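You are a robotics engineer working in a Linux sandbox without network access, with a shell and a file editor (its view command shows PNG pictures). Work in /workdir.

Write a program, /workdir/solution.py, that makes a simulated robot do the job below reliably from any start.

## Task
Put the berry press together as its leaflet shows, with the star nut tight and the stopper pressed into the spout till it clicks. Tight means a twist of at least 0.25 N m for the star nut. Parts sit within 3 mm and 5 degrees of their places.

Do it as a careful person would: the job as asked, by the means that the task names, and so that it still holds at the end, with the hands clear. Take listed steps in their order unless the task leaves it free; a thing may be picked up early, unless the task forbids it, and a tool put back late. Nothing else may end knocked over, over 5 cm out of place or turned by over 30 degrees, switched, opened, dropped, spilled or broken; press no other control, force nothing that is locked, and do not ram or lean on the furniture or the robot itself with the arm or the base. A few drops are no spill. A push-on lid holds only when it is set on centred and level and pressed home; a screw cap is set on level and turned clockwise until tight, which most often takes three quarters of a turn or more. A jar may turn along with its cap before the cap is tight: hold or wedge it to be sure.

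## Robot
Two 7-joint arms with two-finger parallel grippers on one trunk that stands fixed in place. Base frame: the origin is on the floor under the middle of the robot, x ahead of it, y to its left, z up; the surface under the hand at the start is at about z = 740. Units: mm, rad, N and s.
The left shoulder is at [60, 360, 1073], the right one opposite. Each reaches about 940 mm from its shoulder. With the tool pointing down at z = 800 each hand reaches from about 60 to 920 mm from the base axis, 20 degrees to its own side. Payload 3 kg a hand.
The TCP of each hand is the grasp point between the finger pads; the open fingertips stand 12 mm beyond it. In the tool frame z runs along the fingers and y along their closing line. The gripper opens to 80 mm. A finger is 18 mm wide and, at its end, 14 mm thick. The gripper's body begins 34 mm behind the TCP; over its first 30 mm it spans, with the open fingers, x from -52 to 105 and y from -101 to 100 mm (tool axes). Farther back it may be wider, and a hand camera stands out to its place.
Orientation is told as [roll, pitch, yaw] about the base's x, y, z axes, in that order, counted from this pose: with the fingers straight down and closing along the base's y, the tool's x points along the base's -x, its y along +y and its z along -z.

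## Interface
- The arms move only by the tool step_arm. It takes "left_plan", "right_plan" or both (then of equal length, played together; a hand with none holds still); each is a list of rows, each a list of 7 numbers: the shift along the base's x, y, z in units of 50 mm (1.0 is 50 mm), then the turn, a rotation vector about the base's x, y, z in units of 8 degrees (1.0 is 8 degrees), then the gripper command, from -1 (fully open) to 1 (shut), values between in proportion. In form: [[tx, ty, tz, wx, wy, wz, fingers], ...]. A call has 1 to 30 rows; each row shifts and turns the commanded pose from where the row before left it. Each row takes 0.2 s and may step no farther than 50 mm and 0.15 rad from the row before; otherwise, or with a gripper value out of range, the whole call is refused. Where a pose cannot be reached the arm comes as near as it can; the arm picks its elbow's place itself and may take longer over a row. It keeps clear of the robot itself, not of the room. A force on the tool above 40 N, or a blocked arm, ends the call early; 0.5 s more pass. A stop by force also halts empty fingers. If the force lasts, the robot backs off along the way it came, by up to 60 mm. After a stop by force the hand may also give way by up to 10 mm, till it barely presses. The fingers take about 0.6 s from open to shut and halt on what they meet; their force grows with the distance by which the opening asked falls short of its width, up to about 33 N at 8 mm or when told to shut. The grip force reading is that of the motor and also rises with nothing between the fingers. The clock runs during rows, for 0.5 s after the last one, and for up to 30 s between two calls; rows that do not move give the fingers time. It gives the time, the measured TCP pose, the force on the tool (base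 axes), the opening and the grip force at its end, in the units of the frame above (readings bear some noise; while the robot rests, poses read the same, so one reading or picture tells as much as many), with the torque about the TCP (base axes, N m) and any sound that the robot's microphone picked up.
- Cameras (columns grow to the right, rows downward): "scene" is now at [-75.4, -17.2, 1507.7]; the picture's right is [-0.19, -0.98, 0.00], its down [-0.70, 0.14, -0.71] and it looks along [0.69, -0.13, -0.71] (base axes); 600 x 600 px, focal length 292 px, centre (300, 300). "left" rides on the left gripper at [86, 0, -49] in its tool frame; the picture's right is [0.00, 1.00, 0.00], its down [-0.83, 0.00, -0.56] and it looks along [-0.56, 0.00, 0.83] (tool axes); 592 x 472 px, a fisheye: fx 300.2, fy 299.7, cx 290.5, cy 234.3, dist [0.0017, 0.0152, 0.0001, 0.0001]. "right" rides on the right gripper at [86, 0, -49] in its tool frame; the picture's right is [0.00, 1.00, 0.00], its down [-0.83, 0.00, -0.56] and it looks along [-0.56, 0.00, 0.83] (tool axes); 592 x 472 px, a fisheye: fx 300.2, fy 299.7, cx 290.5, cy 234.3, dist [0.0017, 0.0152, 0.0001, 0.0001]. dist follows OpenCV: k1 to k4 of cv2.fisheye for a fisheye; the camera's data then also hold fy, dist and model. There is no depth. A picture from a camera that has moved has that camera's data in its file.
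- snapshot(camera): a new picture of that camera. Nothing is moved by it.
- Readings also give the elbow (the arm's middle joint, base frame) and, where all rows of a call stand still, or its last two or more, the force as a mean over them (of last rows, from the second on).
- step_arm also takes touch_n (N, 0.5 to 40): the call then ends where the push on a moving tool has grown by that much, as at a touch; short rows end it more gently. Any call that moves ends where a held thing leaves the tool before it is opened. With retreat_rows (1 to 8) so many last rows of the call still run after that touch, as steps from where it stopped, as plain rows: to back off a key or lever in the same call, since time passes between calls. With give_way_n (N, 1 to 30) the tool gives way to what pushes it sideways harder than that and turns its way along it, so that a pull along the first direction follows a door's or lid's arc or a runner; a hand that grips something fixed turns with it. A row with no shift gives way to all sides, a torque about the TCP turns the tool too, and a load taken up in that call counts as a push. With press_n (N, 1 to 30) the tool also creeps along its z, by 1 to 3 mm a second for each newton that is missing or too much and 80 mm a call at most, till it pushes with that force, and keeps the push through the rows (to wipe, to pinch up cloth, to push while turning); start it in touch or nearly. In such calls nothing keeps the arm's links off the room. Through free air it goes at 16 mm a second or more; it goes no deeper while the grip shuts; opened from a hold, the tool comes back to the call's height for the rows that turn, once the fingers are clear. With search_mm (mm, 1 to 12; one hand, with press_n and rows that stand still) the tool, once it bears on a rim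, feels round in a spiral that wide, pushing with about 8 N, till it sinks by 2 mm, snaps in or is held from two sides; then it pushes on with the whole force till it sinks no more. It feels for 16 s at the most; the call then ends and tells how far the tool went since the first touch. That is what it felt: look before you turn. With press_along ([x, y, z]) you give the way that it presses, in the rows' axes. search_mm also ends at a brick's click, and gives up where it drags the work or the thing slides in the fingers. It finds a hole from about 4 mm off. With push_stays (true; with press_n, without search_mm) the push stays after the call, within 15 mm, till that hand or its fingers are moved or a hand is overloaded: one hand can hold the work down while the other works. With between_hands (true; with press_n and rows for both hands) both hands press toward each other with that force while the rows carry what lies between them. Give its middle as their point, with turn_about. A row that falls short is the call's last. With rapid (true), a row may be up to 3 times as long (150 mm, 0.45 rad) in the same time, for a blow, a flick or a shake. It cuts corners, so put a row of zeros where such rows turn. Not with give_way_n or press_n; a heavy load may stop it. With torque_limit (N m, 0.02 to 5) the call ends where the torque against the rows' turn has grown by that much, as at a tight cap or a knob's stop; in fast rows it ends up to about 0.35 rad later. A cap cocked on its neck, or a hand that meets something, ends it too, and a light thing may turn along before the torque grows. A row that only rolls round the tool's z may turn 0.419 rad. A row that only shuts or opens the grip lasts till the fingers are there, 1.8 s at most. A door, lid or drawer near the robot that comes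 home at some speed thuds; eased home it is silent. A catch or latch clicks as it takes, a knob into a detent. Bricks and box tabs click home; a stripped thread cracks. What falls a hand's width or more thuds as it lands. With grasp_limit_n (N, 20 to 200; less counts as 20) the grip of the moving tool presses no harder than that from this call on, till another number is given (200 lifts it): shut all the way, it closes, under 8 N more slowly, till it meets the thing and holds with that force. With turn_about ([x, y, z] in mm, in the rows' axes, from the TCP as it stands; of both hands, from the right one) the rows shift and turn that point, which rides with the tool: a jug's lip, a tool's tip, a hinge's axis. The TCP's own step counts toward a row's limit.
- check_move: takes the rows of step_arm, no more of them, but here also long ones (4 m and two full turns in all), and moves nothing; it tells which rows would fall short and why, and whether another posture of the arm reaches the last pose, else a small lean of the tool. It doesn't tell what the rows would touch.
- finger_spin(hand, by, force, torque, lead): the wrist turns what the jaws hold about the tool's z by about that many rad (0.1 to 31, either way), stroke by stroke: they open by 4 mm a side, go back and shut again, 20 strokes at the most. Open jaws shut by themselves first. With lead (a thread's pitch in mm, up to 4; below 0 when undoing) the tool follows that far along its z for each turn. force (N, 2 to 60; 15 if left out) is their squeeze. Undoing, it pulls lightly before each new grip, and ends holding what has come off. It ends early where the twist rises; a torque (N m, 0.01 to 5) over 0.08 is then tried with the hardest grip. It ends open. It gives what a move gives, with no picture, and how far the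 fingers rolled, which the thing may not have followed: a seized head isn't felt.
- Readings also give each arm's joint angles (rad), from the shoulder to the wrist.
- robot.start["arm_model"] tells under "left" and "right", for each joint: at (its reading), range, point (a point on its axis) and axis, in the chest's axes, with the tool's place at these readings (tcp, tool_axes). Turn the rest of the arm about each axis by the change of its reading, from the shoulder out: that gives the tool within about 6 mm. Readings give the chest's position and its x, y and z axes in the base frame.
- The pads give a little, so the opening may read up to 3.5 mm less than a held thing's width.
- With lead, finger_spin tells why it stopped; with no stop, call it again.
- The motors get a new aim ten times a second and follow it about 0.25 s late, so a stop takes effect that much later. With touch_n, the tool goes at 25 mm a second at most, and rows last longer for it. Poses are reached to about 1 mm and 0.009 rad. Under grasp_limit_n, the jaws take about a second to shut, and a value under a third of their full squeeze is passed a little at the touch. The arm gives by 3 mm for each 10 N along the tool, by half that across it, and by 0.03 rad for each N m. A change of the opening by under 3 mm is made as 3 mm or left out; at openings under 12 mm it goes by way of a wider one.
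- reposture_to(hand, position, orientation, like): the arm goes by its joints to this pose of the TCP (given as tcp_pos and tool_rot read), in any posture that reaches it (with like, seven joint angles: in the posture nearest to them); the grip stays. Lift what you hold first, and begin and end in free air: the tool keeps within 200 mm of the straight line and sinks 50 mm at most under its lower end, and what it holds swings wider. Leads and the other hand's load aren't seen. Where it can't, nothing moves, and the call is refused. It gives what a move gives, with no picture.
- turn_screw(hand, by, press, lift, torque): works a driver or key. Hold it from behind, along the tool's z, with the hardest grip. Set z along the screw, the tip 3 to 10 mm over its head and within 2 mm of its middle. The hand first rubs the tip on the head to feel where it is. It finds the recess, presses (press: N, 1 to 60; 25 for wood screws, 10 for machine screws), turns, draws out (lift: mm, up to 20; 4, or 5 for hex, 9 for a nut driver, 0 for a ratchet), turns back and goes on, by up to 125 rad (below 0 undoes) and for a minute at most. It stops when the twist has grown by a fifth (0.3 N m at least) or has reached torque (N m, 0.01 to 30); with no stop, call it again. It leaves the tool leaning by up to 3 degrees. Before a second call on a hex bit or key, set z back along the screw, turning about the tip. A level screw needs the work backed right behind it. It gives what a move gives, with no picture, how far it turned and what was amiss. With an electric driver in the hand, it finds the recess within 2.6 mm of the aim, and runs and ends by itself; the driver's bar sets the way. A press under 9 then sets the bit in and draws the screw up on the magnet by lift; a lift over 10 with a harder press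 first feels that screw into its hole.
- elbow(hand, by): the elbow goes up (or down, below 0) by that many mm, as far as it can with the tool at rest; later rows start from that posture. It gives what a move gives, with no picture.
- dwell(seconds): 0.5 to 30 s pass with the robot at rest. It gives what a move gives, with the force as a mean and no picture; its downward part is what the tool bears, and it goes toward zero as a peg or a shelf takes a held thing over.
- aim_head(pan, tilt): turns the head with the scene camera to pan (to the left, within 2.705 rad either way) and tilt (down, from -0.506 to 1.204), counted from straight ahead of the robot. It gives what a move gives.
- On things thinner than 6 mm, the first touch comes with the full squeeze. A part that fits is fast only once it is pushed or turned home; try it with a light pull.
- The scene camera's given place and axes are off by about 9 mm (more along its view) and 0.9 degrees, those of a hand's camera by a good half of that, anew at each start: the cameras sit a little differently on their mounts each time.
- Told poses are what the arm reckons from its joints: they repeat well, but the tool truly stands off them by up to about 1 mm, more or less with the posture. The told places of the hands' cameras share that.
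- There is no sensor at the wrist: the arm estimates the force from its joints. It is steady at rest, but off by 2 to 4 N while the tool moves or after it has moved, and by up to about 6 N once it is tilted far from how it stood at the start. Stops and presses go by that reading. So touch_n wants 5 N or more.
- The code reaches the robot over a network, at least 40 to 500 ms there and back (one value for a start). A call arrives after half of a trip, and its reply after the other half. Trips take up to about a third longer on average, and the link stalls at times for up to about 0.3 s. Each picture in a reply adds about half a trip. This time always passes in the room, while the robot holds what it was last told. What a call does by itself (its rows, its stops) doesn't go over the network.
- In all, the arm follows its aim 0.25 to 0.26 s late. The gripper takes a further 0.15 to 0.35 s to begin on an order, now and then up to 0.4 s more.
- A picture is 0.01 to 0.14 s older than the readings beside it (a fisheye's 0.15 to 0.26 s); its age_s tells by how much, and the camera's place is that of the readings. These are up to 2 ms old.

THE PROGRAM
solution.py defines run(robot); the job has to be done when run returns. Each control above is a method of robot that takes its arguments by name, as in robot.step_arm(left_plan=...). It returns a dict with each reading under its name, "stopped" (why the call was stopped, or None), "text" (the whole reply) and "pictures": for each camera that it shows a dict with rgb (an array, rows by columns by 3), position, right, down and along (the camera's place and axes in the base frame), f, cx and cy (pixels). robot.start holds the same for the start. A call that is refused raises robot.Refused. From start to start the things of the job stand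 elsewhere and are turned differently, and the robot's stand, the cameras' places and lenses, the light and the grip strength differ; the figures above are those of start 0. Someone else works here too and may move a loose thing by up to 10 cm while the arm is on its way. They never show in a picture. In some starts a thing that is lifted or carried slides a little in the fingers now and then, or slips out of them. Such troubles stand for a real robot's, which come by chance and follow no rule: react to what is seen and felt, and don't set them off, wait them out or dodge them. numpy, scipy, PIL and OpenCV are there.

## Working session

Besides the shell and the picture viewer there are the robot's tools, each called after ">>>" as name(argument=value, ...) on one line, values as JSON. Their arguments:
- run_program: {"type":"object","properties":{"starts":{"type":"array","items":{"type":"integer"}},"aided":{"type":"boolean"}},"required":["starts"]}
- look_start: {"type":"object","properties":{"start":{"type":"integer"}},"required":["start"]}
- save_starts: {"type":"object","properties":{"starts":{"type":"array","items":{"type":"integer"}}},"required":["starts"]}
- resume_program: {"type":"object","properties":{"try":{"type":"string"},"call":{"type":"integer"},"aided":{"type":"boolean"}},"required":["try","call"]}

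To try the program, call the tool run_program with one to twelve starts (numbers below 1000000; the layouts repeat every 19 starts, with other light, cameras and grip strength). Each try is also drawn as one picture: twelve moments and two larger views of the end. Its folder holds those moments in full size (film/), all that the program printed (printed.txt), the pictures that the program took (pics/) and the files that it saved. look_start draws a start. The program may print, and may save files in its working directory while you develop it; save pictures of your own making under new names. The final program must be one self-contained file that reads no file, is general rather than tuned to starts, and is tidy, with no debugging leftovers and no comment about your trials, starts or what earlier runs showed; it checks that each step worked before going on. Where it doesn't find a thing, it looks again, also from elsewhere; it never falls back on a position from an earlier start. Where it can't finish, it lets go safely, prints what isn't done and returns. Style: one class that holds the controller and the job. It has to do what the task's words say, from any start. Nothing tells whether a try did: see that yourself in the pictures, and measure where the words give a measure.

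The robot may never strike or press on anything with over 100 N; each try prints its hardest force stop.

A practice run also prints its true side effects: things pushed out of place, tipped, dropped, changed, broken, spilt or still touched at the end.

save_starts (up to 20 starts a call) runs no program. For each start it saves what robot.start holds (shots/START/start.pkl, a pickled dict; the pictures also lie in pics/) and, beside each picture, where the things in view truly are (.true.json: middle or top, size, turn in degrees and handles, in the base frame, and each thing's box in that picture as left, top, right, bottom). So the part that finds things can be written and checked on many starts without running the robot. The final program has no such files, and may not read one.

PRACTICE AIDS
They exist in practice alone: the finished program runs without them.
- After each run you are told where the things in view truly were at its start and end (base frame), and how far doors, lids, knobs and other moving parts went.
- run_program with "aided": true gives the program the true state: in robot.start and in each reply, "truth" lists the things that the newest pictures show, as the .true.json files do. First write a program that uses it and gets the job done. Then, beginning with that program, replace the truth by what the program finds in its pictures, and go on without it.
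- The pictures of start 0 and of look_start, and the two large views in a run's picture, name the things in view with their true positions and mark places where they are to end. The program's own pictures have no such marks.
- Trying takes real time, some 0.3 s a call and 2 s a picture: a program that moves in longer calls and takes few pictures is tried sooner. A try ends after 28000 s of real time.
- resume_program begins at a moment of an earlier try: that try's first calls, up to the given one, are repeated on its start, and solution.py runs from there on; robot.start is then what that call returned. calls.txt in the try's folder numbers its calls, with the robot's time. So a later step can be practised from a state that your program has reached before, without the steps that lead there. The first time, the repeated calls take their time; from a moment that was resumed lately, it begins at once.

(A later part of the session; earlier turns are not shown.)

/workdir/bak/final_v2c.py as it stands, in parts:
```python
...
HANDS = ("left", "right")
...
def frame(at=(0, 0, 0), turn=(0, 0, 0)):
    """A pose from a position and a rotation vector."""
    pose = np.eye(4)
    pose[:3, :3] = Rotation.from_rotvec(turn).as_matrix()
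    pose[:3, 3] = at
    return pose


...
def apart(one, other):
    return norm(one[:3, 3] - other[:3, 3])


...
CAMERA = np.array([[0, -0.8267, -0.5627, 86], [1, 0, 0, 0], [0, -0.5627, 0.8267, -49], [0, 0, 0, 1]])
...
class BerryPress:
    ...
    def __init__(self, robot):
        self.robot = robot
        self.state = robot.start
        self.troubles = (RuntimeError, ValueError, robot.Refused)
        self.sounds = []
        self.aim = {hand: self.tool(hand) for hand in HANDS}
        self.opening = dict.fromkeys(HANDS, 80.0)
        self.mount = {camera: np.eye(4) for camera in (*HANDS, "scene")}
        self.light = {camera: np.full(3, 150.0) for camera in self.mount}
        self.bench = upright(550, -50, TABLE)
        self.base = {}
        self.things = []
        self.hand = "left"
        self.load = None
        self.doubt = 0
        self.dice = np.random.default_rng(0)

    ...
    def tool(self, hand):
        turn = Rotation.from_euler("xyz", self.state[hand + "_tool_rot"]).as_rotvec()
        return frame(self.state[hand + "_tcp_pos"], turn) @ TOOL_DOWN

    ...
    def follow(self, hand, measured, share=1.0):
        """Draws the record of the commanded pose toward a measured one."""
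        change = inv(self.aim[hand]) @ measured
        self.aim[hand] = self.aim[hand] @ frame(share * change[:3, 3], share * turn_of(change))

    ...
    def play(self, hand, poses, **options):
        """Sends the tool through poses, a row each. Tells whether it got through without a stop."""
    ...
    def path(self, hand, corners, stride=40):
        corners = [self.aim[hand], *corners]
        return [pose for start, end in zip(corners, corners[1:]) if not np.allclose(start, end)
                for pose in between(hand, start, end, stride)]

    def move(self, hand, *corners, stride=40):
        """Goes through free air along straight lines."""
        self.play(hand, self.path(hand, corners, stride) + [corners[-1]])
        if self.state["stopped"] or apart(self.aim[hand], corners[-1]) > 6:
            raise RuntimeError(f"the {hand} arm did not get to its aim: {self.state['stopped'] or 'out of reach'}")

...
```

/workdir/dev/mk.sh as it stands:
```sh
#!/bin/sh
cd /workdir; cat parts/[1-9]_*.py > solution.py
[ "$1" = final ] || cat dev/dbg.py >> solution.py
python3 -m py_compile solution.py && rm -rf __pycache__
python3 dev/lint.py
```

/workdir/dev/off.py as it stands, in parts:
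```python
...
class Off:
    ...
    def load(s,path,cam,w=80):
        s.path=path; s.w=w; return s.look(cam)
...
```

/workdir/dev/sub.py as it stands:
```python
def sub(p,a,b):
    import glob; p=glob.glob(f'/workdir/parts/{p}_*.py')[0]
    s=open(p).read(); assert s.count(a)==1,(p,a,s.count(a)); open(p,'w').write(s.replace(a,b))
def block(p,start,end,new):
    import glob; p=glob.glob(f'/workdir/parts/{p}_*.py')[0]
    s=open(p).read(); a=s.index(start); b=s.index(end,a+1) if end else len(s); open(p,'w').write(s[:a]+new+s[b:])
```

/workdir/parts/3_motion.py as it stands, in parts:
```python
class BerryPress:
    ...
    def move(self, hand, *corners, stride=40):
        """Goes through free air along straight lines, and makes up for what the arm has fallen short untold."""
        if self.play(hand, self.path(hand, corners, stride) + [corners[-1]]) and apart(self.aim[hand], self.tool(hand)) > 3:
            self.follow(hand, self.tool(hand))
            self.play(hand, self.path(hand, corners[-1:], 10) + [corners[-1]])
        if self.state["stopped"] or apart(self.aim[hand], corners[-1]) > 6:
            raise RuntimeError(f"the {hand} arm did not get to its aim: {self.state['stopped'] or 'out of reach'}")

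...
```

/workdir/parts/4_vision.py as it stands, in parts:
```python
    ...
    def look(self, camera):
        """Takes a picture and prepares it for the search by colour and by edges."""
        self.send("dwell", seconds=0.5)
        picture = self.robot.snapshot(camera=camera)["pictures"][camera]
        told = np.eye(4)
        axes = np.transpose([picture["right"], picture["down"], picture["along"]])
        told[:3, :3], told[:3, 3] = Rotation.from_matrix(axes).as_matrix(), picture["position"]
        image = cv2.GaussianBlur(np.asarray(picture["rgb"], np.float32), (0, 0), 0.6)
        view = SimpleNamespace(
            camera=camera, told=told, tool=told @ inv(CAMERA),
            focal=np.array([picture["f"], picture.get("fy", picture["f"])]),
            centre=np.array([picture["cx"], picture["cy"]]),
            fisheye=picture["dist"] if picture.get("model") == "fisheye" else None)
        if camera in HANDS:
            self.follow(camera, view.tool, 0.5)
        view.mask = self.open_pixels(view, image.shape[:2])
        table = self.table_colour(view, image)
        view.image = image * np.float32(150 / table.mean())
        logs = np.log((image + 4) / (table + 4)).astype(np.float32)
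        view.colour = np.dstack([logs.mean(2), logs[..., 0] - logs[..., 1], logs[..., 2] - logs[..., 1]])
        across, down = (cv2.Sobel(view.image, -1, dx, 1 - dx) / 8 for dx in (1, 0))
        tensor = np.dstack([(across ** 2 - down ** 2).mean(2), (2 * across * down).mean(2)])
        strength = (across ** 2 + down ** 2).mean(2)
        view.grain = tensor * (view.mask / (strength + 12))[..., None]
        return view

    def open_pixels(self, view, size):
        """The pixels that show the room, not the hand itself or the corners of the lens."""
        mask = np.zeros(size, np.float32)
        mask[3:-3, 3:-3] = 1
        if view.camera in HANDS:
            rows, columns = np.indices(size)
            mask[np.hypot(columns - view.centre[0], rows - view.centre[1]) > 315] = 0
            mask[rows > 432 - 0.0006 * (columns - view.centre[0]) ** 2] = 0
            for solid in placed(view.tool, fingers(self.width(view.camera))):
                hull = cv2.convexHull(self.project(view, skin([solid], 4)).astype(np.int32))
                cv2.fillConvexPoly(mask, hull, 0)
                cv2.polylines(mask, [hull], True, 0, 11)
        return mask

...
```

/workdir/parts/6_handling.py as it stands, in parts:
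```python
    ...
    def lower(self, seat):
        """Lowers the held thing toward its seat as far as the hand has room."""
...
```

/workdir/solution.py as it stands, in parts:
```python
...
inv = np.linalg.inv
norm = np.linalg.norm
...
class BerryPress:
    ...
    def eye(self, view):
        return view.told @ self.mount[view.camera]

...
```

View /workdir/view/a.png

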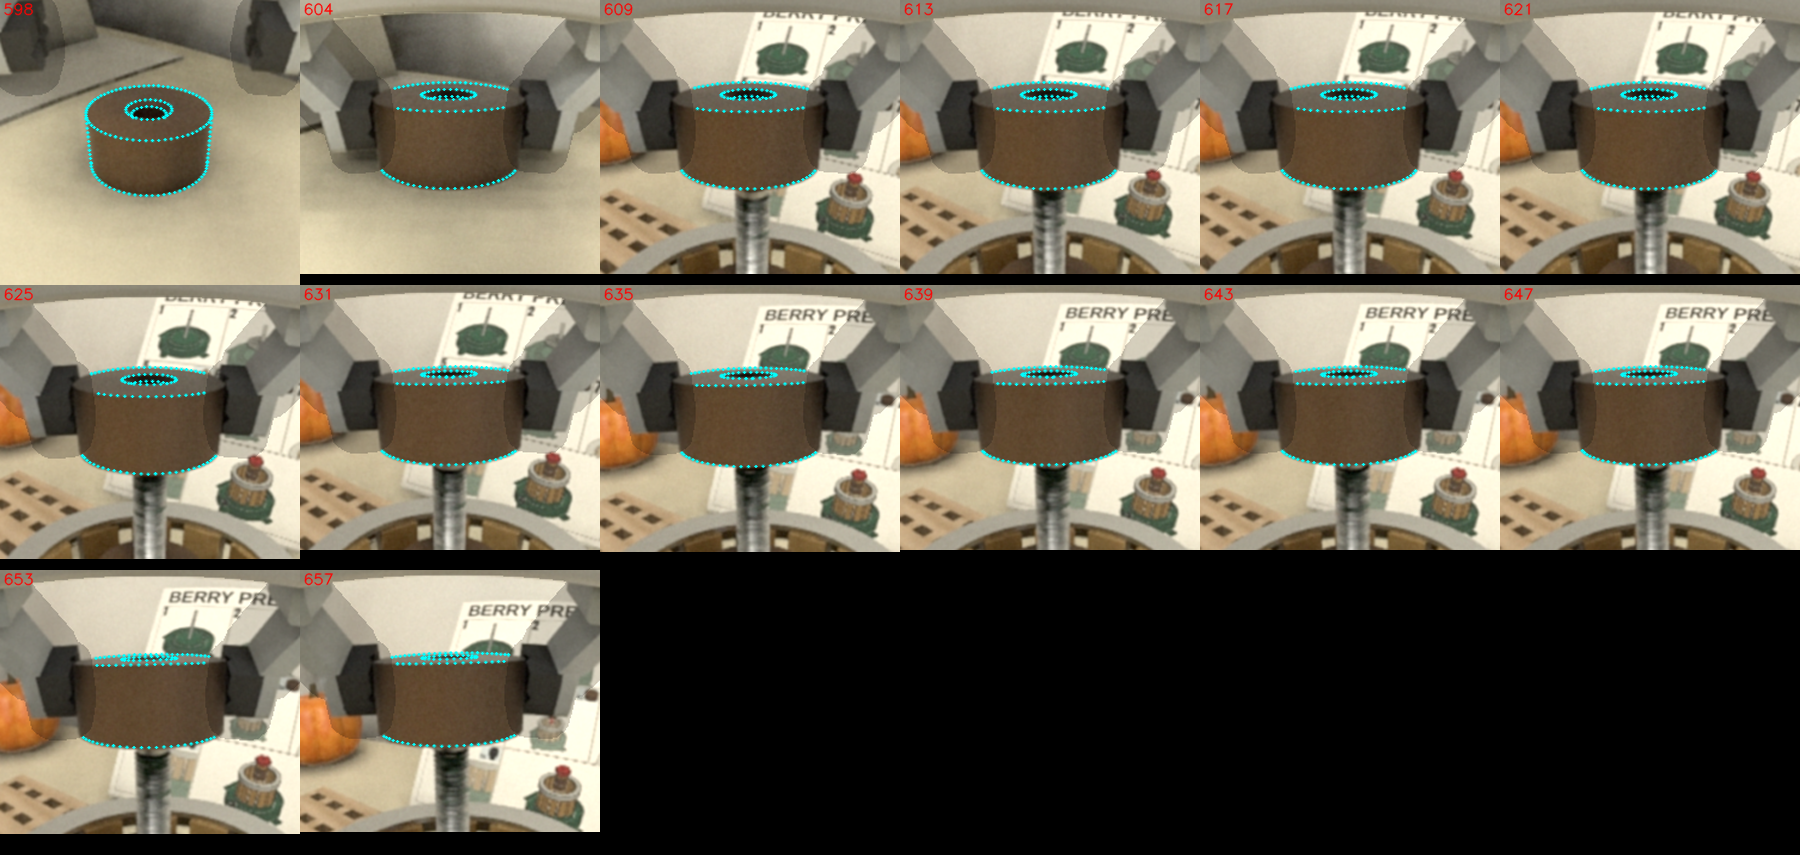

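```bash
cd /workdir/dev; cp ../bak/final_v2c.py ../solution.py; cat > w21.py <<'E'
import pickle,glob,sys,numpy as np
from scipy.spatial.transform import Rotation as R
CAM=np.array([[0, -0.8267, -0.5627, 86], [1, 0, 0, 0], [0, -0.5627, 0.8267, -49], [0, 0, 0, 1]])
rows=[]
for r in sorted(d for p in sys.argv[1:] for d in glob.glob(f'/workdir/runs/{p}*')):
    log=pickle.load(open(r+'/log.pkl','rb'))
    for k,(name,kw,res) in enumerate(log):
        if name=='snapshot' and kw['camera']!='scene':
            h=kw['camera']; p=res['pictures'][h]; pr=log[k-1][2]
            T=np.eye(4);T[:3,:3]=R.from_matrix(np.array([p['right'],p['down'],p['along']]).T).as_matrix();T[:3,3]=p['position'];T=T@np.linalg.inv(CAM)
            d=T[:3,3]-pr[h+'_tcp_pos']; Rt=R.from_euler('xyz',pr[h+'_tool_rot']).as_matrix()@np.diag([-1,1,-1])
            rows.append((r[14:],k,h,T[:3,3],d,Rt.T@d,np.degrees(R.from_matrix(Rt.T@T[:3,:3]).as_rotvec()),pr[h+'_joint angles'],pr[h+'_tool_rot']))
e=np.array([np.linalg.norm(x[4]) for x in rows]); print(len(e),np.quantile(e,[.5,.9,.99,1]).round(2))
for x in [x for x in rows if np.linalg.norm(x[4])>2][::6][:25]: print(x[0],x[1],x[2],x[3].round(1),x[4].round(1),x[5].round(1),x[6].round(2),np.round(x[7],2),x[8])
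E
python3 w21.py 039_start57; python3 w21.py 034 035
```

```text
218 [8.29 8.73 9.05 9.22]
039_start57 29 right [ 446.8 -329.2 1072.4] [ 2.7  1.  -7.9] [-4.6  1.   6.9] [ 0.01 -0.08 -0.01] [ 0.08 -0.34 -0.01  2.37  0.01  1.37  0.06] [-0.002, 0.26, 0.002]
039_start57 55 right [ 466.6 -234.7  795.3] [ 4.4  2.1 -6.8] [-4.8  0.9  6.8] [ 0.06 -0.02 -0.07] [ 0.12  0.25  0.14  2.64 -0.14  0.25  0.14] [0.0, -0.004, 0.264]
039_start57 82 right [566.2 -54.7 942.6] [ 3.8  2.9 -6.9] [-4.7  0.6  6.9] [ 0.07 -0.06 -0.08] [ 0.24  0.27  0.31  2.06 -0.12  0.82  0.09] [-0.002, -0.008, 0.529]
039_start57 271 right [ 407.9 -214.   778.4] [-0.8  1.2 -8.4] [-4.4  0.6  7.3] [ 0.07 -0.01 -0.1 ] [0.08 0.4  0.13 2.4  0.48 0.96 0.3 ] [0.014, 0.698, -0.482]
039_start57 309 right [618.5 -93.3 954. ] [ 4.  -1.8 -6.7] [-4.4  0.4  6.7] [-0.08 -0.04 -0.09] [ 0.43  0.32  0.03  1.93 -0.01  0.89  0.97] [-0.002, 0.0, -0.517]
039_start57 487 right [ 630.5 -309.7  754.7] [-2.4  1.7 -8.1] [-4.4  0.3  7.4] [-0.05 -0.05 -0.06] [ 0.05  1.04 -0.14  1.28  0.46  1.66  0.29] [-0.011, 0.871, -0.529]
039_start57 514 right [ 591.7 -115.5  868.4] [-2.3 -0.7 -7.9] [-4.5  0.5  6.9] [-0.06 -0.04  0.06] [ 0.43  0.98  0.04  1.06 -0.08  1.96 -0.05] [-0.002, 0.867, 0.519]
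039_start57 542 right [566.9 -54.9 973.4] [ 3.8  3.1 -6.8] [-4.8  0.8  6.8] [ 0.01 -0.02 -0.01] [ 0.43  0.22  0.12  2.04 -0.04  0.88  0.05] [-0.009, -0.007, 0.525]
039_start57 573 right [565.6 -55.2 940.8] [ 3.8  3.2 -7.1] [-4.9  0.9  7.1] [ 0.06 -0.05 -0.03] [ 0.4   0.26  0.15  2.07 -0.05  0.81  0.05] [0.002, -0.005, 0.525]
039_start57 604 right [ 881.1 -340.2  754. ] [ 4.1  5.7 -4.5] [-5.1  1.1  6.5] [ 0.1   0.02 -0.01] [-0.13  1.24  0.2   0.98  0.11  0.7  -0.95] [-0.003, -0.344, 0.789]
039_start57 631 right [564.8 -56.5 943.1] [ 5.7  4.  -4.7] [-4.9  0.7  6.8] [ 0.03 -0.06 -0.04] [ 0.42  0.17  0.11  2.34 -0.11  0.29  0.11] [-0.011, -0.349, 0.522]
039_start57 657 right [563.4 -57.1 942.6] [ 6.2  4.7 -3.9] [-5.1  0.8  7. ] [-0.04 -0.07 -0.12] [ 0.38  0.17  0.16  2.42 -0.03  0.09  0.02] [0.021, -0.471, 0.528]
039_start57 683 right [565.4 -56.  944. ] [ 6.1  5.  -3.1] [-5.   1.1  6.7] [ 0.07 -0.06 -0.02] [ 0.42  0.18  0.1   2.45 -0.09 -0.03  0.07] [0.014, -0.552, 0.531]
039_start57 709 right [569.6 -52.6 942.6] [ 6.6  4.9 -3.2] [-5.3  0.8  6.9] [ 0.02 -0.1  -0.11] [ 0.48  0.19  0.04  2.43 -0.13 -0.03  0.11] [0.004, -0.551, 0.532]
039_start57 735 right [567.3 -56.2 942.9] [ 6.2  4.8 -3.3] [-5.1  0.9  6.8] [-0.03 -0.11 -0.06] [ 0.42  0.18  0.1   2.43 -0.1   0.01  0.08] [0.01, -0.525, 0.529]
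039_start57 763 right [566.6 -55.3 942. ] [ 6.2  4.6 -3.5] [-4.8  0.8  6.9] [-0.05 -0.1  -0.03] [ 0.4   0.18  0.13  2.43 -0.09  0.    0.07] [0.017, -0.53, 0.525]
039_start57 789 right [564.2 -56.4 942.6] [ 6.2  4.8 -3.4] [-5.   0.9  6.9] [-0.04 -0.06 -0.05] [ 0.42  0.18  0.1   2.44 -0.11 -0.01  0.09] [0.01, -0.536, 0.529]
039_start57 815 right [567.8 -55.2 942.6] [ 6.6  4.9 -3.4] [-5.3  0.8  7.1] [ 0.07 -0.09 -0.01] [ 0.42  0.18  0.1   2.43 -0.11 -0.01  0.09] [0.012, -0.536, 0.529]
039_start57 852 right [ 709.4 -102.5  950.8] [ 0.5 -0.3 -8.5] [-4.   0.1  7.5] [-0.06 -0.03 -0.03] [0.26 0.69 0.02 1.35 0.4  1.31 1.  ] [0.005, 0.434, -0.869]
039_start57 883 right [568.3 -53.8 942.2] [ 3.9  3.1 -6.9] [-4.9  0.8  6.9] [ 0.02 -0.02 -0.03] [ 0.25  0.28  0.3   2.05 -0.12  0.84  0.1 ] [-0.005, 0.005, 0.522]
039_start57 910 right [ 510.2  -58.5 1016.2] [ 4.5  0.7 -6.9] [-4.5  0.7  6.8] [-0.06 -0.13 -0.03] [ 0.29  0.03  0.3   2.17 -0.01  0.95  0.6 ] [-0.004, 0.004, 0.007]
039_start57 989 right [448.8 -60.9 799.9] [ 5.8 -3.1 -4.8] [-4.5  0.2  6.7] [ 0.01 -0.1   0.01] [ 1.15  0.39 -0.45  2.45 -0.64  0.28  1.86] [0.002, -0.347, -0.516]
039_start57 1024 right [501.6 -57.9 951. ] [ 1.1  0.4 -8.5] [-4.5  0.4  7.3] [ 0.07 -0.05 -0.04] [ 0.98  0.34 -0.49  1.92  0.36  1.34  0.32] [0.0, 0.433, -0.002]
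2743 [0.88 1.14 1.34 1.45]
```

```bash
cd /workdir/dev; cat >> w21.py <<'E'
print()
for r in sorted({x[0] for x in rows}):
    s=r
    for h in('left','right'):
        d=np.array([[*x[5],*x[6]] for x in rows if x[0]==r and x[2]==h]); s+=f'  {h} {d.mean(0).round(2)} sd {d.std(0)[:3].round(2)}'
    print(s)
E
python3 w21.py 039 034 | tail -13; ls ../shots | tr '\n' ' '; cat ../runs/036_start57/pics/000_right.json | head -c 900
```

```text
034_start39  left [-0.17  0.38  0.16 -0.    0.09 -0.06] sd [0.45 0.35 0.2 ]  right [ 0.01 -0.36 -0.06 -0.04  0.11 -0.05] sd [0.25 0.24 0.16]
034_start40  left [ 0.24  0.27  0.09 -0.03  0.01  0.02] sd [0.4  0.61 0.15]  right [-0.45 -0.09 -0.19 -0.01 -0.03 -0.01] sd [0.26 0.28 0.2 ]
034_start41  left [-0.2  -0.39  0.15 -0.01  0.11 -0.03] sd [0.51 0.65 0.25]  right [ 0.65  0.6   0.04 -0.12  0.06 -0.05] sd [0.33 0.35 0.42]
034_start42  left [ 0.34 -0.11  0.17  0.    0.08  0.01] sd [0.58 0.45 0.2 ]  right [-0.06  0.51  0.03 -0.06  0.11  0.01] sd [0.27 0.21 0.19]
034_start44  left [-0.2   0.28  0.07  0.02  0.02 -0.05] sd [0.46 0.35 0.16]  right [ 0.04 -0.42 -0.06  0.01  0.04 -0.05] sd [0.26 0.24 0.17]
034_start45  left [-0.3   0.26  0.13 -0.    0.03  0.02] sd [0.73 0.48 0.34]  right [ 0.03 -0.74 -0.17 -0.01  0.04  0.01] sd [0.39 0.22 0.17]
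034_start46  left [-0.29  0.42  0.22 -0.01  0.04 -0.01] sd [0.72 0.58 0.17]  right [ 0.04 -0.7  -0.21 -0.02  0.04 -0.01] sd [0.33 0.24 0.17]
034_start47  left [ 0.1   0.34  0.11  0.01  0.04 -0.01] sd [0.56 0.69 0.17]  right [-0.53 -0.25 -0.2  -0.01  0.06  0.02] sd [0.28 0.36 0.22]
034_start48  left [-0.23 -0.37 -0.02  0.02  0.01 -0.  ] sd [0.57 0.67 0.14]  right [0.67 0.1  0.02 0.06 0.05 0.  ] sd [0.24 0.36 0.22]
034_start49  left [-0.34 -0.07  0.06 -0.01  0.    0.02] sd [0.62 0.57 0.17]  right [ 0.43 -0.36 -0.06 -0.01 -0.02  0.03] sd [0.3  0.24 0.24]
039_start39  left [-0.09  0.33  0.14 -0.01  0.08 -0.06] sd [0.44 0.36 0.21]  right [ 0.07 -0.34  0.03 -0.06  0.1  -0.04] sd [0.24 0.18 0.19]
039_start57  left [ 0.23 -0.33  0.04 -0.02 -0.01 -0.03] sd [0.54 0.53 0.16]  right [-4.8   0.68  6.94  0.01 -0.04 -0.04] sd [0.36 0.27 0.22]
039_start6  left [-0.38  0.11  0.06 -0.01  0.04  0.03] sd [0.73 0.53 0.18]  right [ 0.21 -0.7  -0.17 -0.04  0.05  0.02] sd [0.32 0.28 0.2 ]
0 1 10 11 12 13 14 15 16 17 18 2 3 4 5 6 7 8 9 {"position": [551.0, -177.3, 1184.8], "right": [-0.0009, 1.0, 0.0001], "down": [0.826, 0.0006, 0.5637], "along": [0.5637, 0.0006, -0.826], "f": 300.2, "cx": 290.5, "cy": 234.3, "fy": 299.7, "dist": [0.0017, 0.0152, 0.0001, 0.0001], "model": "fisheye", "age_s": 0.216}
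```

>>> save_starts(starts=[50,51,52,53,54,55,56,57,58,59,19,20,21,22,23,24,25,26,27,38])

```text
shots/50: start.pkl, pics/000_scene.true.json, pics/000_right.true.json, pics/000_left.true.json
shots/51: start.pkl, pics/000_scene.true.json, pics/000_right.true.json, pics/000_left.true.json
shots/52: start.pkl, pics/000_scene.true.json, pics/000_right.true.json, pics/000_left.true.json
shots/53: start.pkl, pics/000_scene.true.json, pics/000_right.true.json, pics/000_left.true.json
shots/54: start.pkl, pics/000_scene.true.json, pics/000_right.true.json, pics/000_left.true.json
shots/55: start.pkl, pics/000_scene.true.json, pics/000_right.true.json, pics/000_left.true.json
shots/56: start.pkl, pics/000_scene.true.json, pics/000_right.true.json, pics/000_left.true.json
shots/57: start.pkl, pics/000_scene.true.json, pics/000_right.true.json, pics/000_left.true.json
shots/58: start.pkl, pics/000_scene.true.json, pics/000_right.true.json, pics/000_left.true.json
shots/59: start.pkl, pics/000_scene.true.json, pics/000_right.true.json, pics/000_left.true.json
shots/19: start.pkl, pics/000_scene.true.json, pics/000_right.true.json, pics/000_left.true.json
shots/20: start.pkl, pics/000_scene.true.json, pics/000_right.true.json, pics/000_left.true.json
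shots/21: start.pkl, pics/000_scene.true.json, pics/000_right.true.json, pics/000_left.true.json
shots/22: start.pkl, pics/000_scene.true.json, pics/000_right.true.json, pics/000_left.true.json
shots/23: start.pkl, pics/000_scene.true.json, pics/000_right.true.json, pics/000_left.true.json
shots/24: start.pkl, pics/000_scene.true.json, pics/000_right.true.json, pics/000_left.true.json
shots/25: start.pkl, pics/000_scene.true.json, pics/000_right.true.json, pics/000_left.true.json
shots/26: start.pkl, pics/000_scene.true.json, pics/000_right.true.json, pics/000_left.true.json
shots/27: start.pkl, pics/000_scene.true.json, pics/000_right.true.json, pics/000_left.true.json
shots/38: start.pkl, pics/000_scene.true.json, pics/000_right.true.json, pics/000_left.true.json
```

```bash
cd /workdir/dev; cat > w22.py <<'E'
import pickle,glob,numpy as np
from scipy.spatial.transform import Rotation as R
CAM=np.array([[0, -0.8267, -0.5627, 86], [1, 0, 0, 0], [0, -0.5627, 0.8267, -49], [0, 0, 0, 1]])
big=[]
for d in sorted(glob.glob('/workdir/shots/*'),key=lambda d:int(d.split('/')[-1])):
    s=pickle.load(open(d+'/start.pkl','rb'))
    for h in('left','right'):
        p=s['pictures'][h]
        T=np.eye(4);T[:3,:3]=R.from_matrix(np.array([p['right'],p['down'],p['along']]).T).as_matrix();T[:3,3]=p['position'];T=T@np.linalg.inv(CAM)
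        Rt=R.from_euler('xyz',s[h+'_tool_rot']).as_matrix()@np.diag([-1,1,-1]); e=Rt.T@(T[:3,3]-s[h+'_tcp_pos']); a=np.degrees(R.from_matrix(Rt.T@T[:3,:3]).as_rotvec())
        big.append(np.linalg.norm(e))
        if np.linalg.norm(e)>1.3 or np.linalg.norm(a)>.25: print(d,h,e.round(1),a.round(2),p['f'],p['cx'],p['cy'],p['rgb'].shape,p.get('model'))
print(len(big),np.median(big))
s=pickle.load(open('/workdir/shots/57/start.pkl','rb')); print([k for k in s]); print([t for t in s['text'].splitlines() if 'cam' in t.lower()])
E
python3 w22.py; cd ..; python3 -c "
from PIL import Image
W=Image.new('RGB',(1184,472))
for k,s in enumerate((57,38)): W.paste(Image.open(f'shots/{s}/pics/000_right.png'),(592*k,0))
W.save('view/a.png')"
```

```text
/workdir/shots/0 right [ 0.5  1.4 -0.2] [-0.11  0.   -0.12] 300.2 290.5 234.3 (472, 592, 3) fisheye
/workdir/shots/1 left [ 0.5 -1.2  0.2] [ 0.02  0.09 -0.01] 300.2 290.5 234.3 (472, 592, 3) fisheye
/workdir/shots/57 right [-4.8  0.7  7.1] [-0.01 -0.07 -0.05] 300.2 290.5 234.3 (472, 592, 3) fisheye
/workdir/shots/59 left [1.5 0.6 3.3] [-0.07 -0.15 -0.  ] 300.2 290.5 234.3 (472, 592, 3) fisheye
78 0.8848166462017939
['stopped', 'text', 'time_s', 'left_tcp_pos', 'left_tool_rot', 'left_contact_force', 'left_torque', 'left_gripper_width', 'left_grasp_force', 'left_joint angles', 'left_elbow', 'right_tcp_pos', 'right_tool_rot', 'right_contact_force', 'right_torque', 'right_gripper_width', 'right_grasp_force', 'right_joint angles', 'right_elbow', 'chest position', 'chest axes', 'head pan, tilt', 'pictures', 'arm_model']
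[]
```

View /workdir/view/a.png

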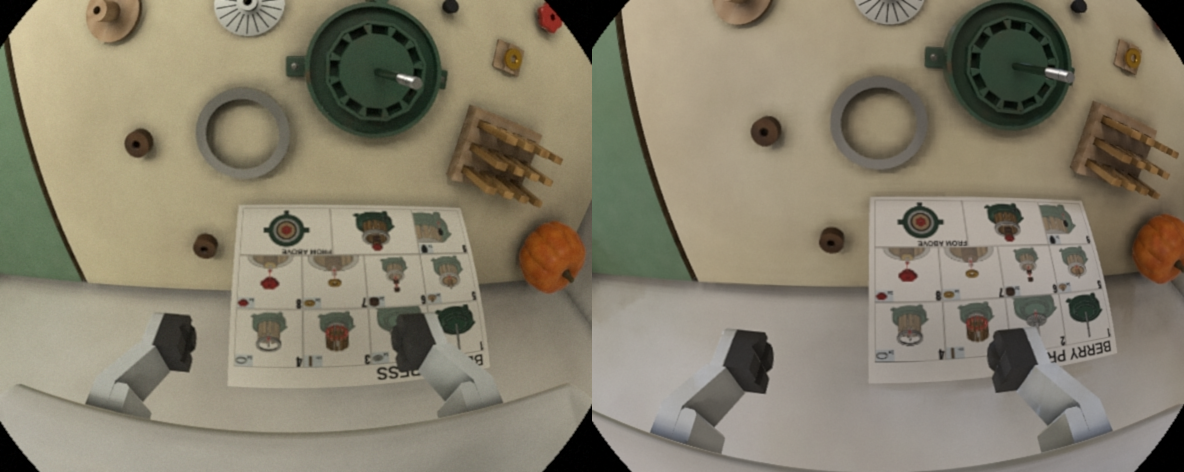

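```bash
cd /workdir/dev; python3 - <<'E'
from sub import *
sub(3,'''        """Goes through free air along straight lines, and makes up for what the arm has fallen short untold."""
        if self.play(hand, self.path(hand, corners, stride) + [corners[-1]]) and apart(self.aim[hand], self.tool(hand)) > 3:
            self.follow(hand, self.tool(hand))
            self.play(hand, self.path(hand, corners[-1:], 10) + [corners[-1]])
''','''        """Goes through free air along straight lines."""
        self.play(hand, self.path(hand, corners, stride) + [corners[-1]])
''')
sub(3,'''        self.light = {camera''','''        self.offsets = {hand: [] for hand in HANDS}
        self.light = {camera''')
sub(4,'''            camera=camera, told=told, tool=told @ inv(CAMERA),
            focal=np.array([picture["f"], picture.get("fy", picture["f"])]),
''','''            camera=camera, told=told, focal=np.array([picture["f"], picture.get("fy", picture["f"])]),
''')
sub(4,'''        if camera in HANDS:
            self.follow(camera, view.tool, 0.5)
''','''        if camera in HANDS:
            view.tool = self.tool_under(camera, told)
            self.follow(camera, view.tool, 0.5)
''')
sub(4,'''    def open_pixels(self''','''    def tool_under(self, hand, told):
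        """The tool's pose from its camera's, which is told more finely than the readings.

        The readings serve to tell where the camera sits, if that is beyond their noise from its usual place.
        """
        self.offsets[hand].append((inv(self.tool(hand)) @ told - CAMERA)[:3, 3])
        offset = np.mean(self.offsets[hand], axis=0)
        return told @ inv(frame(offset * np.clip(norm(offset) - 1, 0, 1)) @ CAMERA)

    def open_pixels(self''')
E
cd ..; grep -n "view.tool\|\.tool\b" parts/4_vision.py parts/5_survey.py; dev/mk.sh; cd dev; timeout 500 python3 smoke.py 034_start42 4; diff <(cat ../parts/[1-9]_*.py) ../bak/final_v2c.py
```

```text
parts/4_vision.py:16:            view.tool = self.tool_under(camera, told)
parts/4_vision.py:17:            self.follow(camera, view.tool, 0.5)
parts/4_vision.py:34:        self.offsets[hand].append((inv(self.tool(hand)) @ told - CAMERA)[:3, 3])
parts/4_vision.py:46:            for solid in placed(view.tool, fingers(self.width(view.camera))):
LINT ok
The press is put together.
530 531 []
382d381
<         self.offsets = {hand: [] for hand in HANDS}
569c568,569
<             camera=camera, told=told, focal=np.array([picture["f"], picture.get("fy", picture["f"])]),
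---
>             camera=camera, told=told, tool=told @ inv(CAMERA),
>             focal=np.array([picture["f"], picture.get("fy", picture["f"])]),
573d572
<             view.tool = self.tool_under(camera, told)
586,594d584
<     def tool_under(self, hand, told):
<         """The tool's pose from its camera's, which is told more finely than the readings.
< 
<         The readings serve to tell where the camera sits, if that is beyond their noise from its usual place.
<         """
<         self.offsets[hand].append((inv(self.tool(hand)) @ told - CAMERA)[:3, 3])
<         offset = np.mean(self.offsets[hand], axis=0)
<         return told @ inv(frame(offset * np.clip(norm(offset) - 1, 0, 1)) @ CAMERA)
< 
1330,1339c1320,1325
<         seat, stopper = SEATS["stopper"][0], self.named("stopper")[0]
<         if stopper.lost or apart(middle_of("stopper", stopper.pose), middle_of("stopper", self.bench @ seat)) > 9:
<             mouths = all_round(raised(seat, 11))
<             self.take("stopper", mouths)
<             self.enter(self.best_mouth(mouths), 7, 13)
<             self.release()
<             self.move(self.hand, backed(self.aim[self.hand], 30), stride=10)
<         else:
<             self.use(HANDS[self.doubt % 2])
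<         hand, stopper.lost = self.hand, True
---
>         seat = SEATS["stopper"][0]
>         mouths = all_round(raised(seat, 11))
>         self.take("stopper", mouths)
>         self.enter(self.best_mouth(mouths), 7, 13)
>         hand, stopper = self.hand, self.release()
>         self.move(hand, backed(self.aim[hand], 30), stride=10)
```

>>> save_starts(starts=[100,101,102,103,104,105,106,107,108,109,110,111,112,113,114,115,116,117,118,119])

```text
shots/100: start.pkl, pics/000_scene.true.json, pics/000_right.true.json, pics/000_left.true.json
shots/101: start.pkl, pics/000_scene.true.json, pics/000_right.true.json, pics/000_left.true.json
shots/102: start.pkl, pics/000_scene.true.json, pics/000_right.true.json, pics/000_left.true.json
shots/103: start.pkl, pics/000_scene.true.json, pics/000_right.true.json, pics/000_left.true.json
shots/104: start.pkl, pics/000_scene.true.json, pics/000_right.true.json, pics/000_left.true.json
shots/105: start.pkl, pics/000_scene.true.json, pics/000_right.true.json, pics/000_left.true.json
shots/106: start.pkl, pics/000_scene.true.json, pics/000_right.true.json, pics/000_left.true.json
shots/107: start.pkl, pics/000_scene.true.json, pics/000_right.true.json, pics/000_left.true.json
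shots/108: start.pkl, pics/000_scene.true.json, pics/000_right.true.json, pics/000_left.true.json
shots/109: start.pkl, pics/000_scene.true.json, pics/000_right.true.json, pics/000_left.true.json
shots/110: start.pkl, pics/000_scene.true.json, pics/000_right.true.json, pics/000_left.true.json
shots/111: start.pkl, pics/000_scene.true.json, pics/000_right.true.json, pics/000_left.true.json
shots/112: start.pkl, pics/000_scene.true.json, pics/000_right.true.json, pics/000_left.true.json
shots/113: start.pkl, pics/000_scene.true.json, pics/000_right.true.json, pics/000_left.true.json
shots/114: start.pkl, pics/000_scene.true.json, pics/000_right.true.json, pics/000_left.true.json
shots/115: start.pkl, pics/000_scene.true.json, pics/000_right.true.json, pics/000_left.true.json
shots/116: start.pkl, pics/000_scene.true.json, pics/000_right.true.json, pics/000_left.true.json
shots/117: start.pkl, pics/000_scene.true.json, pics/000_right.true.json, pics/000_left.true.json
shots/118: start.pkl, pics/000_scene.true.json, pics/000_right.true.json, pics/000_left.true.json
shots/119: start.pkl, pics/000_scene.true.json, pics/000_right.true.json, pics/000_left.true.json
```

>>> save_starts(starts=[120,121,122,123,124,125,126,127,128,129,130,131,132,133,134,135,136,137,138,139])

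```text
shots/120: start.pkl, pics/000_scene.true.json, pics/000_right.true.json, pics/000_left.true.json
shots/121: start.pkl, pics/000_scene.true.json, pics/000_right.true.json, pics/000_left.true.json
shots/122: start.pkl, pics/000_scene.true.json, pics/000_right.true.json, pics/000_left.true.json
shots/123: start.pkl, pics/000_scene.true.json, pics/000_right.true.json, pics/000_left.true.json
shots/124: start.pkl, pics/000_scene.true.json, pics/000_right.true.json, pics/000_left.true.json
shots/125: start.pkl, pics/000_scene.true.json, pics/000_right.true.json, pics/000_left.true.json
shots/126: start.pkl, pics/000_scene.true.json, pics/000_right.true.json, pics/000_left.true.json
shots/127: start.pkl, pics/000_scene.true.json, pics/000_right.true.json, pics/000_left.true.json
shots/128: start.pkl, pics/000_scene.true.json, pics/000_right.true.json, pics/000_left.true.json
shots/129: start.pkl, pics/000_scene.true.json, pics/000_right.true.json, pics/000_left.true.json
shots/130: start.pkl, pics/000_scene.true.json, pics/000_right.true.json, pics/000_left.true.json
shots/131: start.pkl, pics/000_scene.true.json, pics/000_right.true.json, pics/000_left.true.json
shots/132: start.pkl, pics/000_scene.true.json, pics/000_right.true.json, pics/000_left.true.json
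shots/133: start.pkl, pics/000_scene.true.json, pics/000_right.true.json, pics/000_left.true.json
shots/134: start.pkl, pics/000_scene.true.json, pics/000_right.true.json, pics/000_left.true.json
shots/135: start.pkl, pics/000_scene.true.json, pics/000_right.true.json, pics/000_left.true.json
shots/136: start.pkl, pics/000_scene.true.json, pics/000_right.true.json, pics/000_left.true.json
shots/137: start.pkl, pics/000_scene.true.json, pics/000_right.true.json, pics/000_left.true.json
shots/138: start.pkl, pics/000_scene.true.json, pics/000_right.true.json, pics/000_left.true.json
shots/139: start.pkl, pics/000_scene.true.json, pics/000_right.true.json, pics/000_left.true.json
```

>>> save_starts(starts=[140,141,142,143,144,145,146,147,148,149,150,151,152,153,154,155,156,157,158,159])

```text
shots/140: start.pkl, pics/000_scene.true.json, pics/000_right.true.json, pics/000_left.true.json
shots/141: start.pkl, pics/000_scene.true.json, pics/000_right.true.json, pics/000_left.true.json
shots/142: start.pkl, pics/000_scene.true.json, pics/000_right.true.json, pics/000_left.true.json
shots/143: start.pkl, pics/000_scene.true.json, pics/000_right.true.json, pics/000_left.true.json
shots/144: start.pkl, pics/000_scene.true.json, pics/000_right.true.json, pics/000_left.true.json
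shots/145: start.pkl, pics/000_scene.true.json, pics/000_right.true.json, pics/000_left.true.json
shots/146: start.pkl, pics/000_scene.true.json, pics/000_right.true.json, pics/000_left.true.json
shots/147: start.pkl, pics/000_scene.true.json, pics/000_right.true.json, pics/000_left.true.json
shots/148: start.pkl, pics/000_scene.true.json, pics/000_right.true.json, pics/000_left.true.json
shots/149: start.pkl, pics/000_scene.true.json, pics/000_right.true.json, pics/000_left.true.json
shots/150: start.pkl, pics/000_scene.true.json, pics/000_right.true.json, pics/000_left.true.json
shots/151: start.pkl, pics/000_scene.true.json, pics/000_right.true.json, pics/000_left.true.json
shots/152: start.pkl, pics/000_scene.true.json, pics/000_right.true.json, pics/000_left.true.json
shots/153: start.pkl, pics/000_scene.true.json, pics/000_right.true.json, pics/000_left.true.json
shots/154: start.pkl, pics/000_scene.true.json, pics/000_right.true.json, pics/000_left.true.json
shots/155: start.pkl, pics/000_scene.true.json, pics/000_right.true.json, pics/000_left.true.json
shots/156: start.pkl, pics/000_scene.true.json, pics/000_right.true.json, pics/000_left.true.json
shots/157: start.pkl, pics/000_scene.true.json, pics/000_right.true.json, pics/000_left.true.json
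shots/158: start.pkl, pics/000_scene.true.json, pics/000_right.true.json, pics/000_left.true.json
shots/159: start.pkl, pics/000_scene.true.json, pics/000_right.true.json, pics/000_left.true.json
```

```bash
cd /workdir/dev; python3 w22.py | head -20; python3 - <<'E'
import pickle,glob,numpy as np
out=[]
for d in glob.glob('/workdir/shots/*'):
    s=pickle.load(open(d+'/start.pkl','rb'))
    out.append((int(d.split('/')[-1]),*[float(np.median(s['pictures'][c]['rgb'])) for c in('scene','left','right')],s['pictures']['scene']['f'],s['pictures']['left']['f'],*s['chest position'],*s['head pan, tilt']))
a=np.array(out); np.set_printoptions(suppress=True,linewidth=200)
print(a.min(0).round(2)); print(a.max(0).round(2))
print('dark',a[np.argsort(a[:,2:4].min(1))[:4],:4]); print('bright',a[np.argsort(-a[:,2:4].max(1))[:4],:4])
E
```

```text
/workdir/shots/0 right [ 0.5  1.4 -0.2] [-0.11  0.   -0.12] 300.2 290.5 234.3 (472, 592, 3) fisheye
/workdir/shots/1 left [ 0.5 -1.2  0.2] [ 0.02  0.09 -0.01] 300.2 290.5 234.3 (472, 592, 3) fisheye
/workdir/shots/57 right [-4.8  0.7  7.1] [-0.01 -0.07 -0.05] 300.2 290.5 234.3 (472, 592, 3) fisheye
/workdir/shots/59 left [1.5 0.6 3.3] [-0.07 -0.15 -0.  ] 300.2 290.5 234.3 (472, 592, 3) fisheye
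/workdir/shots/103 left [-1.3 -0.3  0.1] [-0.08 -0.02  0.11] 300.2 290.5 234.3 (472, 592, 3) fisheye
/workdir/shots/143 left [ 0.6 -1.2 -0. ] [-0.05  0.09  0.05] 300.2 290.5 234.3 (472, 592, 3) fisheye
/workdir/shots/144 left [1.3 1.1 0.6] [-0.09  0.07 -0.01] 300.2 290.5 234.3 (472, 592, 3) fisheye
/workdir/shots/146 right [-3.5 -0.   4.1] [-0.1  -0.02 -0.01] 300.2 290.5 234.3 (472, 592, 3) fisheye
198 0.8796965409824076
['stopped', 'text', 'time_s', 'left_tcp_pos', 'left_tool_rot', 'left_contact_force', 'left_torque', 'left_gripper_width', 'left_grasp_force', 'left_joint angles', 'left_elbow', 'right_tcp_pos', 'right_tool_rot', 'right_contact_force', 'right_torque', 'right_gripper_width', 'right_grasp_force', 'right_joint angles', 'right_elbow', 'chest position', 'chest axes', 'head pan, tilt', 'pictures', 'arm_model']
[]
[   0.    111.     90.    100.    223.5   300.2    -0.3    -0.2  1072.7    -0.25    0.68]
[ 159.    172.    162.    195.    311.2   300.2     0.2     0.2  1073.2     0.18    1.09]
dark [[111. 138.  90. 100.]
 [ 23. 124.  93. 117.]
 [ 21. 137.  94. 120.]
 [102. 126. 120. 100.]]
bright [[  2. 164. 141. 195.]
 [144. 167. 117. 178.]
 [ 58. 131. 115. 170.]
 [153. 119. 117. 165.]]
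```

>>> run_program(starts=[57,59,146,111], aided=false)

```text
start 57: the program ran to its end; ended at 1073 s after 664 calls; force stops 0; side effects: none; picture: runs/044_start57/film.png
truly, at the start (base frame, mm): oak stave middle [639.0, 258.0, 796.0], turned -98.0 degrees; oak stave middle [633.0, 219.0, 796.0], turned -98.0 degrees; oak stave middle [627.0, 179.0, 796.0], turned -98.0 degrees; oak stave middle [622.0, 140.0, 796.0], turned -98.0 degrees; oak stave middle [681.0, 252.0, 796.0], turned -98.0 degrees; oak stave middle [675.0, 213.0, 796.0], turned -98.0 degrees; oak stave middle [669.0, 173.0, 796.0], turned -98.0 degrees; oak stave middle [663.0, 133.0, 796.0], turned -98.0 degrees; oak stave middle [722.0, 246.0, 796.0], turned -98.0 degrees; oak stave middle [716.0, 207.0, 796.0], turned -98.0 degrees; oak stave middle [710.0, 167.0, 796.0], turned -98.0 degrees; oak stave middle [705.0, 127.0, 796.0], turned -98.0 degrees; drain disc middle [462.0, -237.0, 750.0], turned 135.0 degrees; beech plunger middle [441.0, -451.0, 766.0], turned 154.0 degrees; basket hoop middle [663.0, -254.0, 749.0], turned 119.0 degrees; walnut spacer middle [665.0, -433.0, 751.0], turned -83.0 degrees
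truly, at the end (base frame, mm): oak stave middle [612.0, -30.0, 812.0], turned 120.0 degrees; oak stave middle [620.0, -60.0, 812.0], turned 90.0 degrees; oak stave middle [590.0, -112.0, 812.0], turned 30.0 degrees; oak stave middle [530.0, -113.0, 812.0], turned -30.0 degrees; oak stave middle [560.0, 0.0, 812.0], turned 180.0 degrees; oak stave middle [530.0, -8.0, 812.0], turned -150.0 degrees; oak stave middle [499.0, -60.0, 812.0], turned -90.0 degrees; oak stave middle [560.0, -120.0, 812.0], turned 180.0 degrees; oak stave middle [590.0, -8.0, 812.0], turned 150.0 degrees; oak stave middle [612.0, -90.0, 812.0], turned 60.0 degrees; oak stave middle [508.0, -30.0, 812.0], turned -120.0 degrees; oak stave middle [508.0, -90.0, 812.0], turned -60.0 degrees; drain disc middle [560.0, -61.0, 790.0], turned 151.0 degrees; beech plunger middle [560.0, -60.0, 827.0], turned -163.0 degrees; basket hoop middle [560.0, -60.0, 856.0], turned -158.0 degrees; walnut spacer middle [560.0, -60.0, 886.0], turned -35.0 degrees
Trouble: the stave slipped out of the fingers.
Trouble: the fingers missed the stave.
Trouble: the hoop slipped out of the fingers.
Trouble: the spacer is not where it was.
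The press is put together.

start 59: the program ran to its end; ended at 959 s after 559 calls; force stops 0; side effects: none; picture: runs/044_start59/film.png
truly, at the start (base frame, mm): oak stave middle [496.0, 408.0, 796.0], turned -78.0 degrees; oak stave middle [504.0, 369.0, 796.0], turned -78.0 degrees; oak stave middle [512.0, 330.0, 796.0], turned -78.0 degrees; oak stave middle [521.0, 291.0, 796.0], turned -78.0 degrees; oak stave middle [537.0, 417.0, 796.0], turned -78.0 degrees; oak stave middle [545.0, 378.0, 796.0], turned -78.0 degrees; oak stave middle [554.0, 339.0, 796.0], turned -78.0 degrees; oak stave middle [562.0, 299.0, 796.0], turned -78.0 degrees; oak stave middle [578.0, 426.0, 796.0], turned -78.0 degrees; oak stave middle [586.0, 386.0, 796.0], turned -78.0 degrees; oak stave middle [595.0, 347.0, 796.0], turned -78.0 degrees; oak stave middle [603.0, 308.0, 796.0], turned -78.0 degrees; drain disc middle [597.0, -101.0, 750.0], turned -104.0 degrees; beech plunger middle [366.0, -174.0, 766.0], turned -50.0 degrees; basket hoop middle [547.0, -284.0, 749.0], turned -178.0 degrees; walnut spacer middle [627.0, 0.0, 751.0], turned -87.0 degrees
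truly, at the end (base frame, mm): oak stave middle [480.0, 142.0, 812.0], turned -150.0 degrees; oak stave middle [570.0, 90.0, 812.0], turned 90.0 degrees; oak stave middle [458.0, 60.0, 812.0], turned -60.0 degrees; oak stave middle [510.0, 30.0, 812.0], turned 180.0 degrees; oak stave middle [540.0, 142.0, 812.0], turned 150.0 degrees; oak stave middle [458.0, 120.0, 812.0], turned -120.0 degrees; oak stave middle [563.0, 60.0, 812.0], turned 60.0 degrees; oak stave middle [480.0, 38.0, 812.0], turned -30.0 degrees; oak stave middle [562.0, 120.0, 812.0], turned 120.0 degrees; oak stave middle [450.0, 90.0, 812.0], turned -90.0 degrees; oak stave middle [540.0, 38.0, 812.0], turned -150.0 degrees; drain disc middle [510.0, 89.0, 790.0], turned -74.0 degrees; beech plunger middle [510.0, 89.0, 827.0], turned -34.0 degrees; basket hoop middle [509.0, 91.0, 856.0], turned -179.0 degrees; walnut spacer middle [510.0, 89.0, 864.0], turned -147.0 degrees; walnut spacer middle [510.0, 89.0, 886.0], turned -30.0 degrees
The press is put together.

start 146: the program ran to its end; ended at 1057 s after 632 calls; force stops 0; side effects: none; picture: runs/044_start146/film.png
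truly, at the start (base frame, mm): oak stave middle [479.0, 253.0, 796.0], turned -61.0 degrees; oak stave middle [498.0, 218.0, 796.0], turned -61.0 degrees; oak stave middle [517.0, 183.0, 796.0], turned -61.0 degrees; oak stave middle [537.0, 148.0, 796.0], turned -61.0 degrees; oak stave middle [516.0, 273.0, 796.0], turned -61.0 degrees; oak stave middle [535.0, 238.0, 796.0], turned -61.0 degrees; oak stave middle [554.0, 203.0, 796.0], turned -61.0 degrees; oak stave middle [573.0, 168.0, 796.0], turned -61.0 degrees; oak stave middle [552.0, 293.0, 796.0], turned -61.0 degrees; oak stave middle [572.0, 258.0, 796.0], turned -61.0 degrees; oak stave middle [591.0, 223.0, 796.0], turned -61.0 degrees; oak stave middle [610.0, 188.0, 796.0], turned -61.0 degrees; drain disc middle [381.0, -220.0, 750.0], turned -15.0 degrees; beech plunger middle [277.0, -437.0, 766.0], turned 178.0 degrees; basket hoop middle [565.0, -218.0, 749.0], turned -88.0 degrees; walnut spacer middle [409.0, -356.0, 751.0], turned 43.0 degrees
truly, at the end (base frame, mm): oak stave middle [520.0, -10.0, 812.0], turned 90.0 degrees; oak stave middle [490.0, -62.0, 812.0], turned 30.0 degrees; oak stave middle [460.0, -70.0, 812.0], turned 180.0 degrees; oak stave middle [430.0, -62.0, 812.0], turned -30.0 degrees; oak stave middle [512.0, 20.0, 812.0], turned 120.0 degrees; oak stave middle [408.0, 20.0, 812.0], turned -120.0 degrees; oak stave middle [400.0, -10.0, 812.0], turned -90.0 degrees; oak stave middle [408.0, -40.0, 812.0], turned -60.0 degrees; oak stave middle [490.0, 42.0, 812.0], turned 150.0 degrees; oak stave middle [460.0, 50.0, 812.0], turned 180.0 degrees; oak stave middle [430.0, 42.0, 812.0], turned -150.0 degrees; oak stave middle [512.0, -40.0, 812.0], turned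 60.0 degrees; drain disc middle [460.0, -10.0, 790.0], turned 9.0 degrees; beech plunger middle [460.0, -10.0, 827.0], turned -122.0 degrees; basket hoop middle [460.0, -10.0, 856.0], turned -60.0 degrees; walnut spacer middle [460.0, -11.0, 864.0], turned 87.0 degrees
Trouble: the stopper is not where it was.
The press is put together.

start 111: the program ran to its end; ended at 1032 s after 581 calls; force stops 0; side effects: none; picture: runs/044_start111/film.png
truly, at the start (base frame, mm): oak stave middle [562.0, 208.0, 796.0], turned -51.0 degrees; oak stave middle [587.0, 177.0, 796.0], turned -51.0 degrees; oak stave middle [613.0, 146.0, 796.0], turned -51.0 degrees; oak stave middle [638.0, 115.0, 796.0], turned -51.0 degrees; oak stave middle [595.0, 234.0, 796.0], turned -51.0 degrees; oak stave middle [620.0, 203.0, 796.0], turned -51.0 degrees; oak stave middle [645.0, 172.0, 796.0], turned -51.0 degrees; oak stave middle [670.0, 141.0, 796.0], turned -51.0 degrees; oak stave middle [627.0, 261.0, 796.0], turned -51.0 degrees; oak stave middle [653.0, 230.0, 796.0], turned -51.0 degrees; oak stave middle [678.0, 199.0, 796.0], turned -51.0 degrees; oak stave middle [703.0, 168.0, 796.0], turned -51.0 degrees; drain disc middle [431.0, -202.0, 750.0], turned 31.0 degrees; beech plunger middle [580.0, -446.0, 766.0], turned -89.0 degrees; basket hoop middle [632.0, -231.0, 749.0], turned -66.0 degrees; walnut spacer middle [770.0, -340.0, 751.0], turned -93.0 degrees
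truly, at the end (base frame, mm): oak stave middle [612.0, -40.0, 812.0], turned 60.0 degrees; oak stave middle [590.0, -62.0, 812.0], turned 30.0 degrees; oak stave middle [560.0, -70.0, 812.0], turned 179.0 degrees; oak stave middle [530.0, -62.0, 812.0], turned -29.0 degrees; oak stave middle [612.0, 20.0, 812.0], turned 120.0 degrees; oak stave middle [508.0, 20.0, 812.0], turned -120.0 degrees; oak stave middle [500.0, -10.0, 812.0], turned -90.0 degrees; oak stave middle [508.0, -40.0, 812.0], turned -60.0 degrees; oak stave middle [590.0, 42.0, 812.0], turned 150.0 degrees; oak stave middle [530.0, 42.0, 812.0], turned -150.0 degrees; oak stave middle [620.0, -10.0, 812.0], turned 90.0 degrees; drain disc middle [559.0, -10.0, 790.0], turned 46.0 degrees; beech plunger middle [561.0, -10.0, 827.0], turned -44.0 degrees; basket hoop middle [559.0, -10.0, 856.0], turned -53.0 degrees; walnut spacer middle [560.0, -10.0, 886.0], turned -62.0 degrees; walnut spacer middle [560.0, -10.0, 864.0], turned -37.0 degrees
The press is put together.
```

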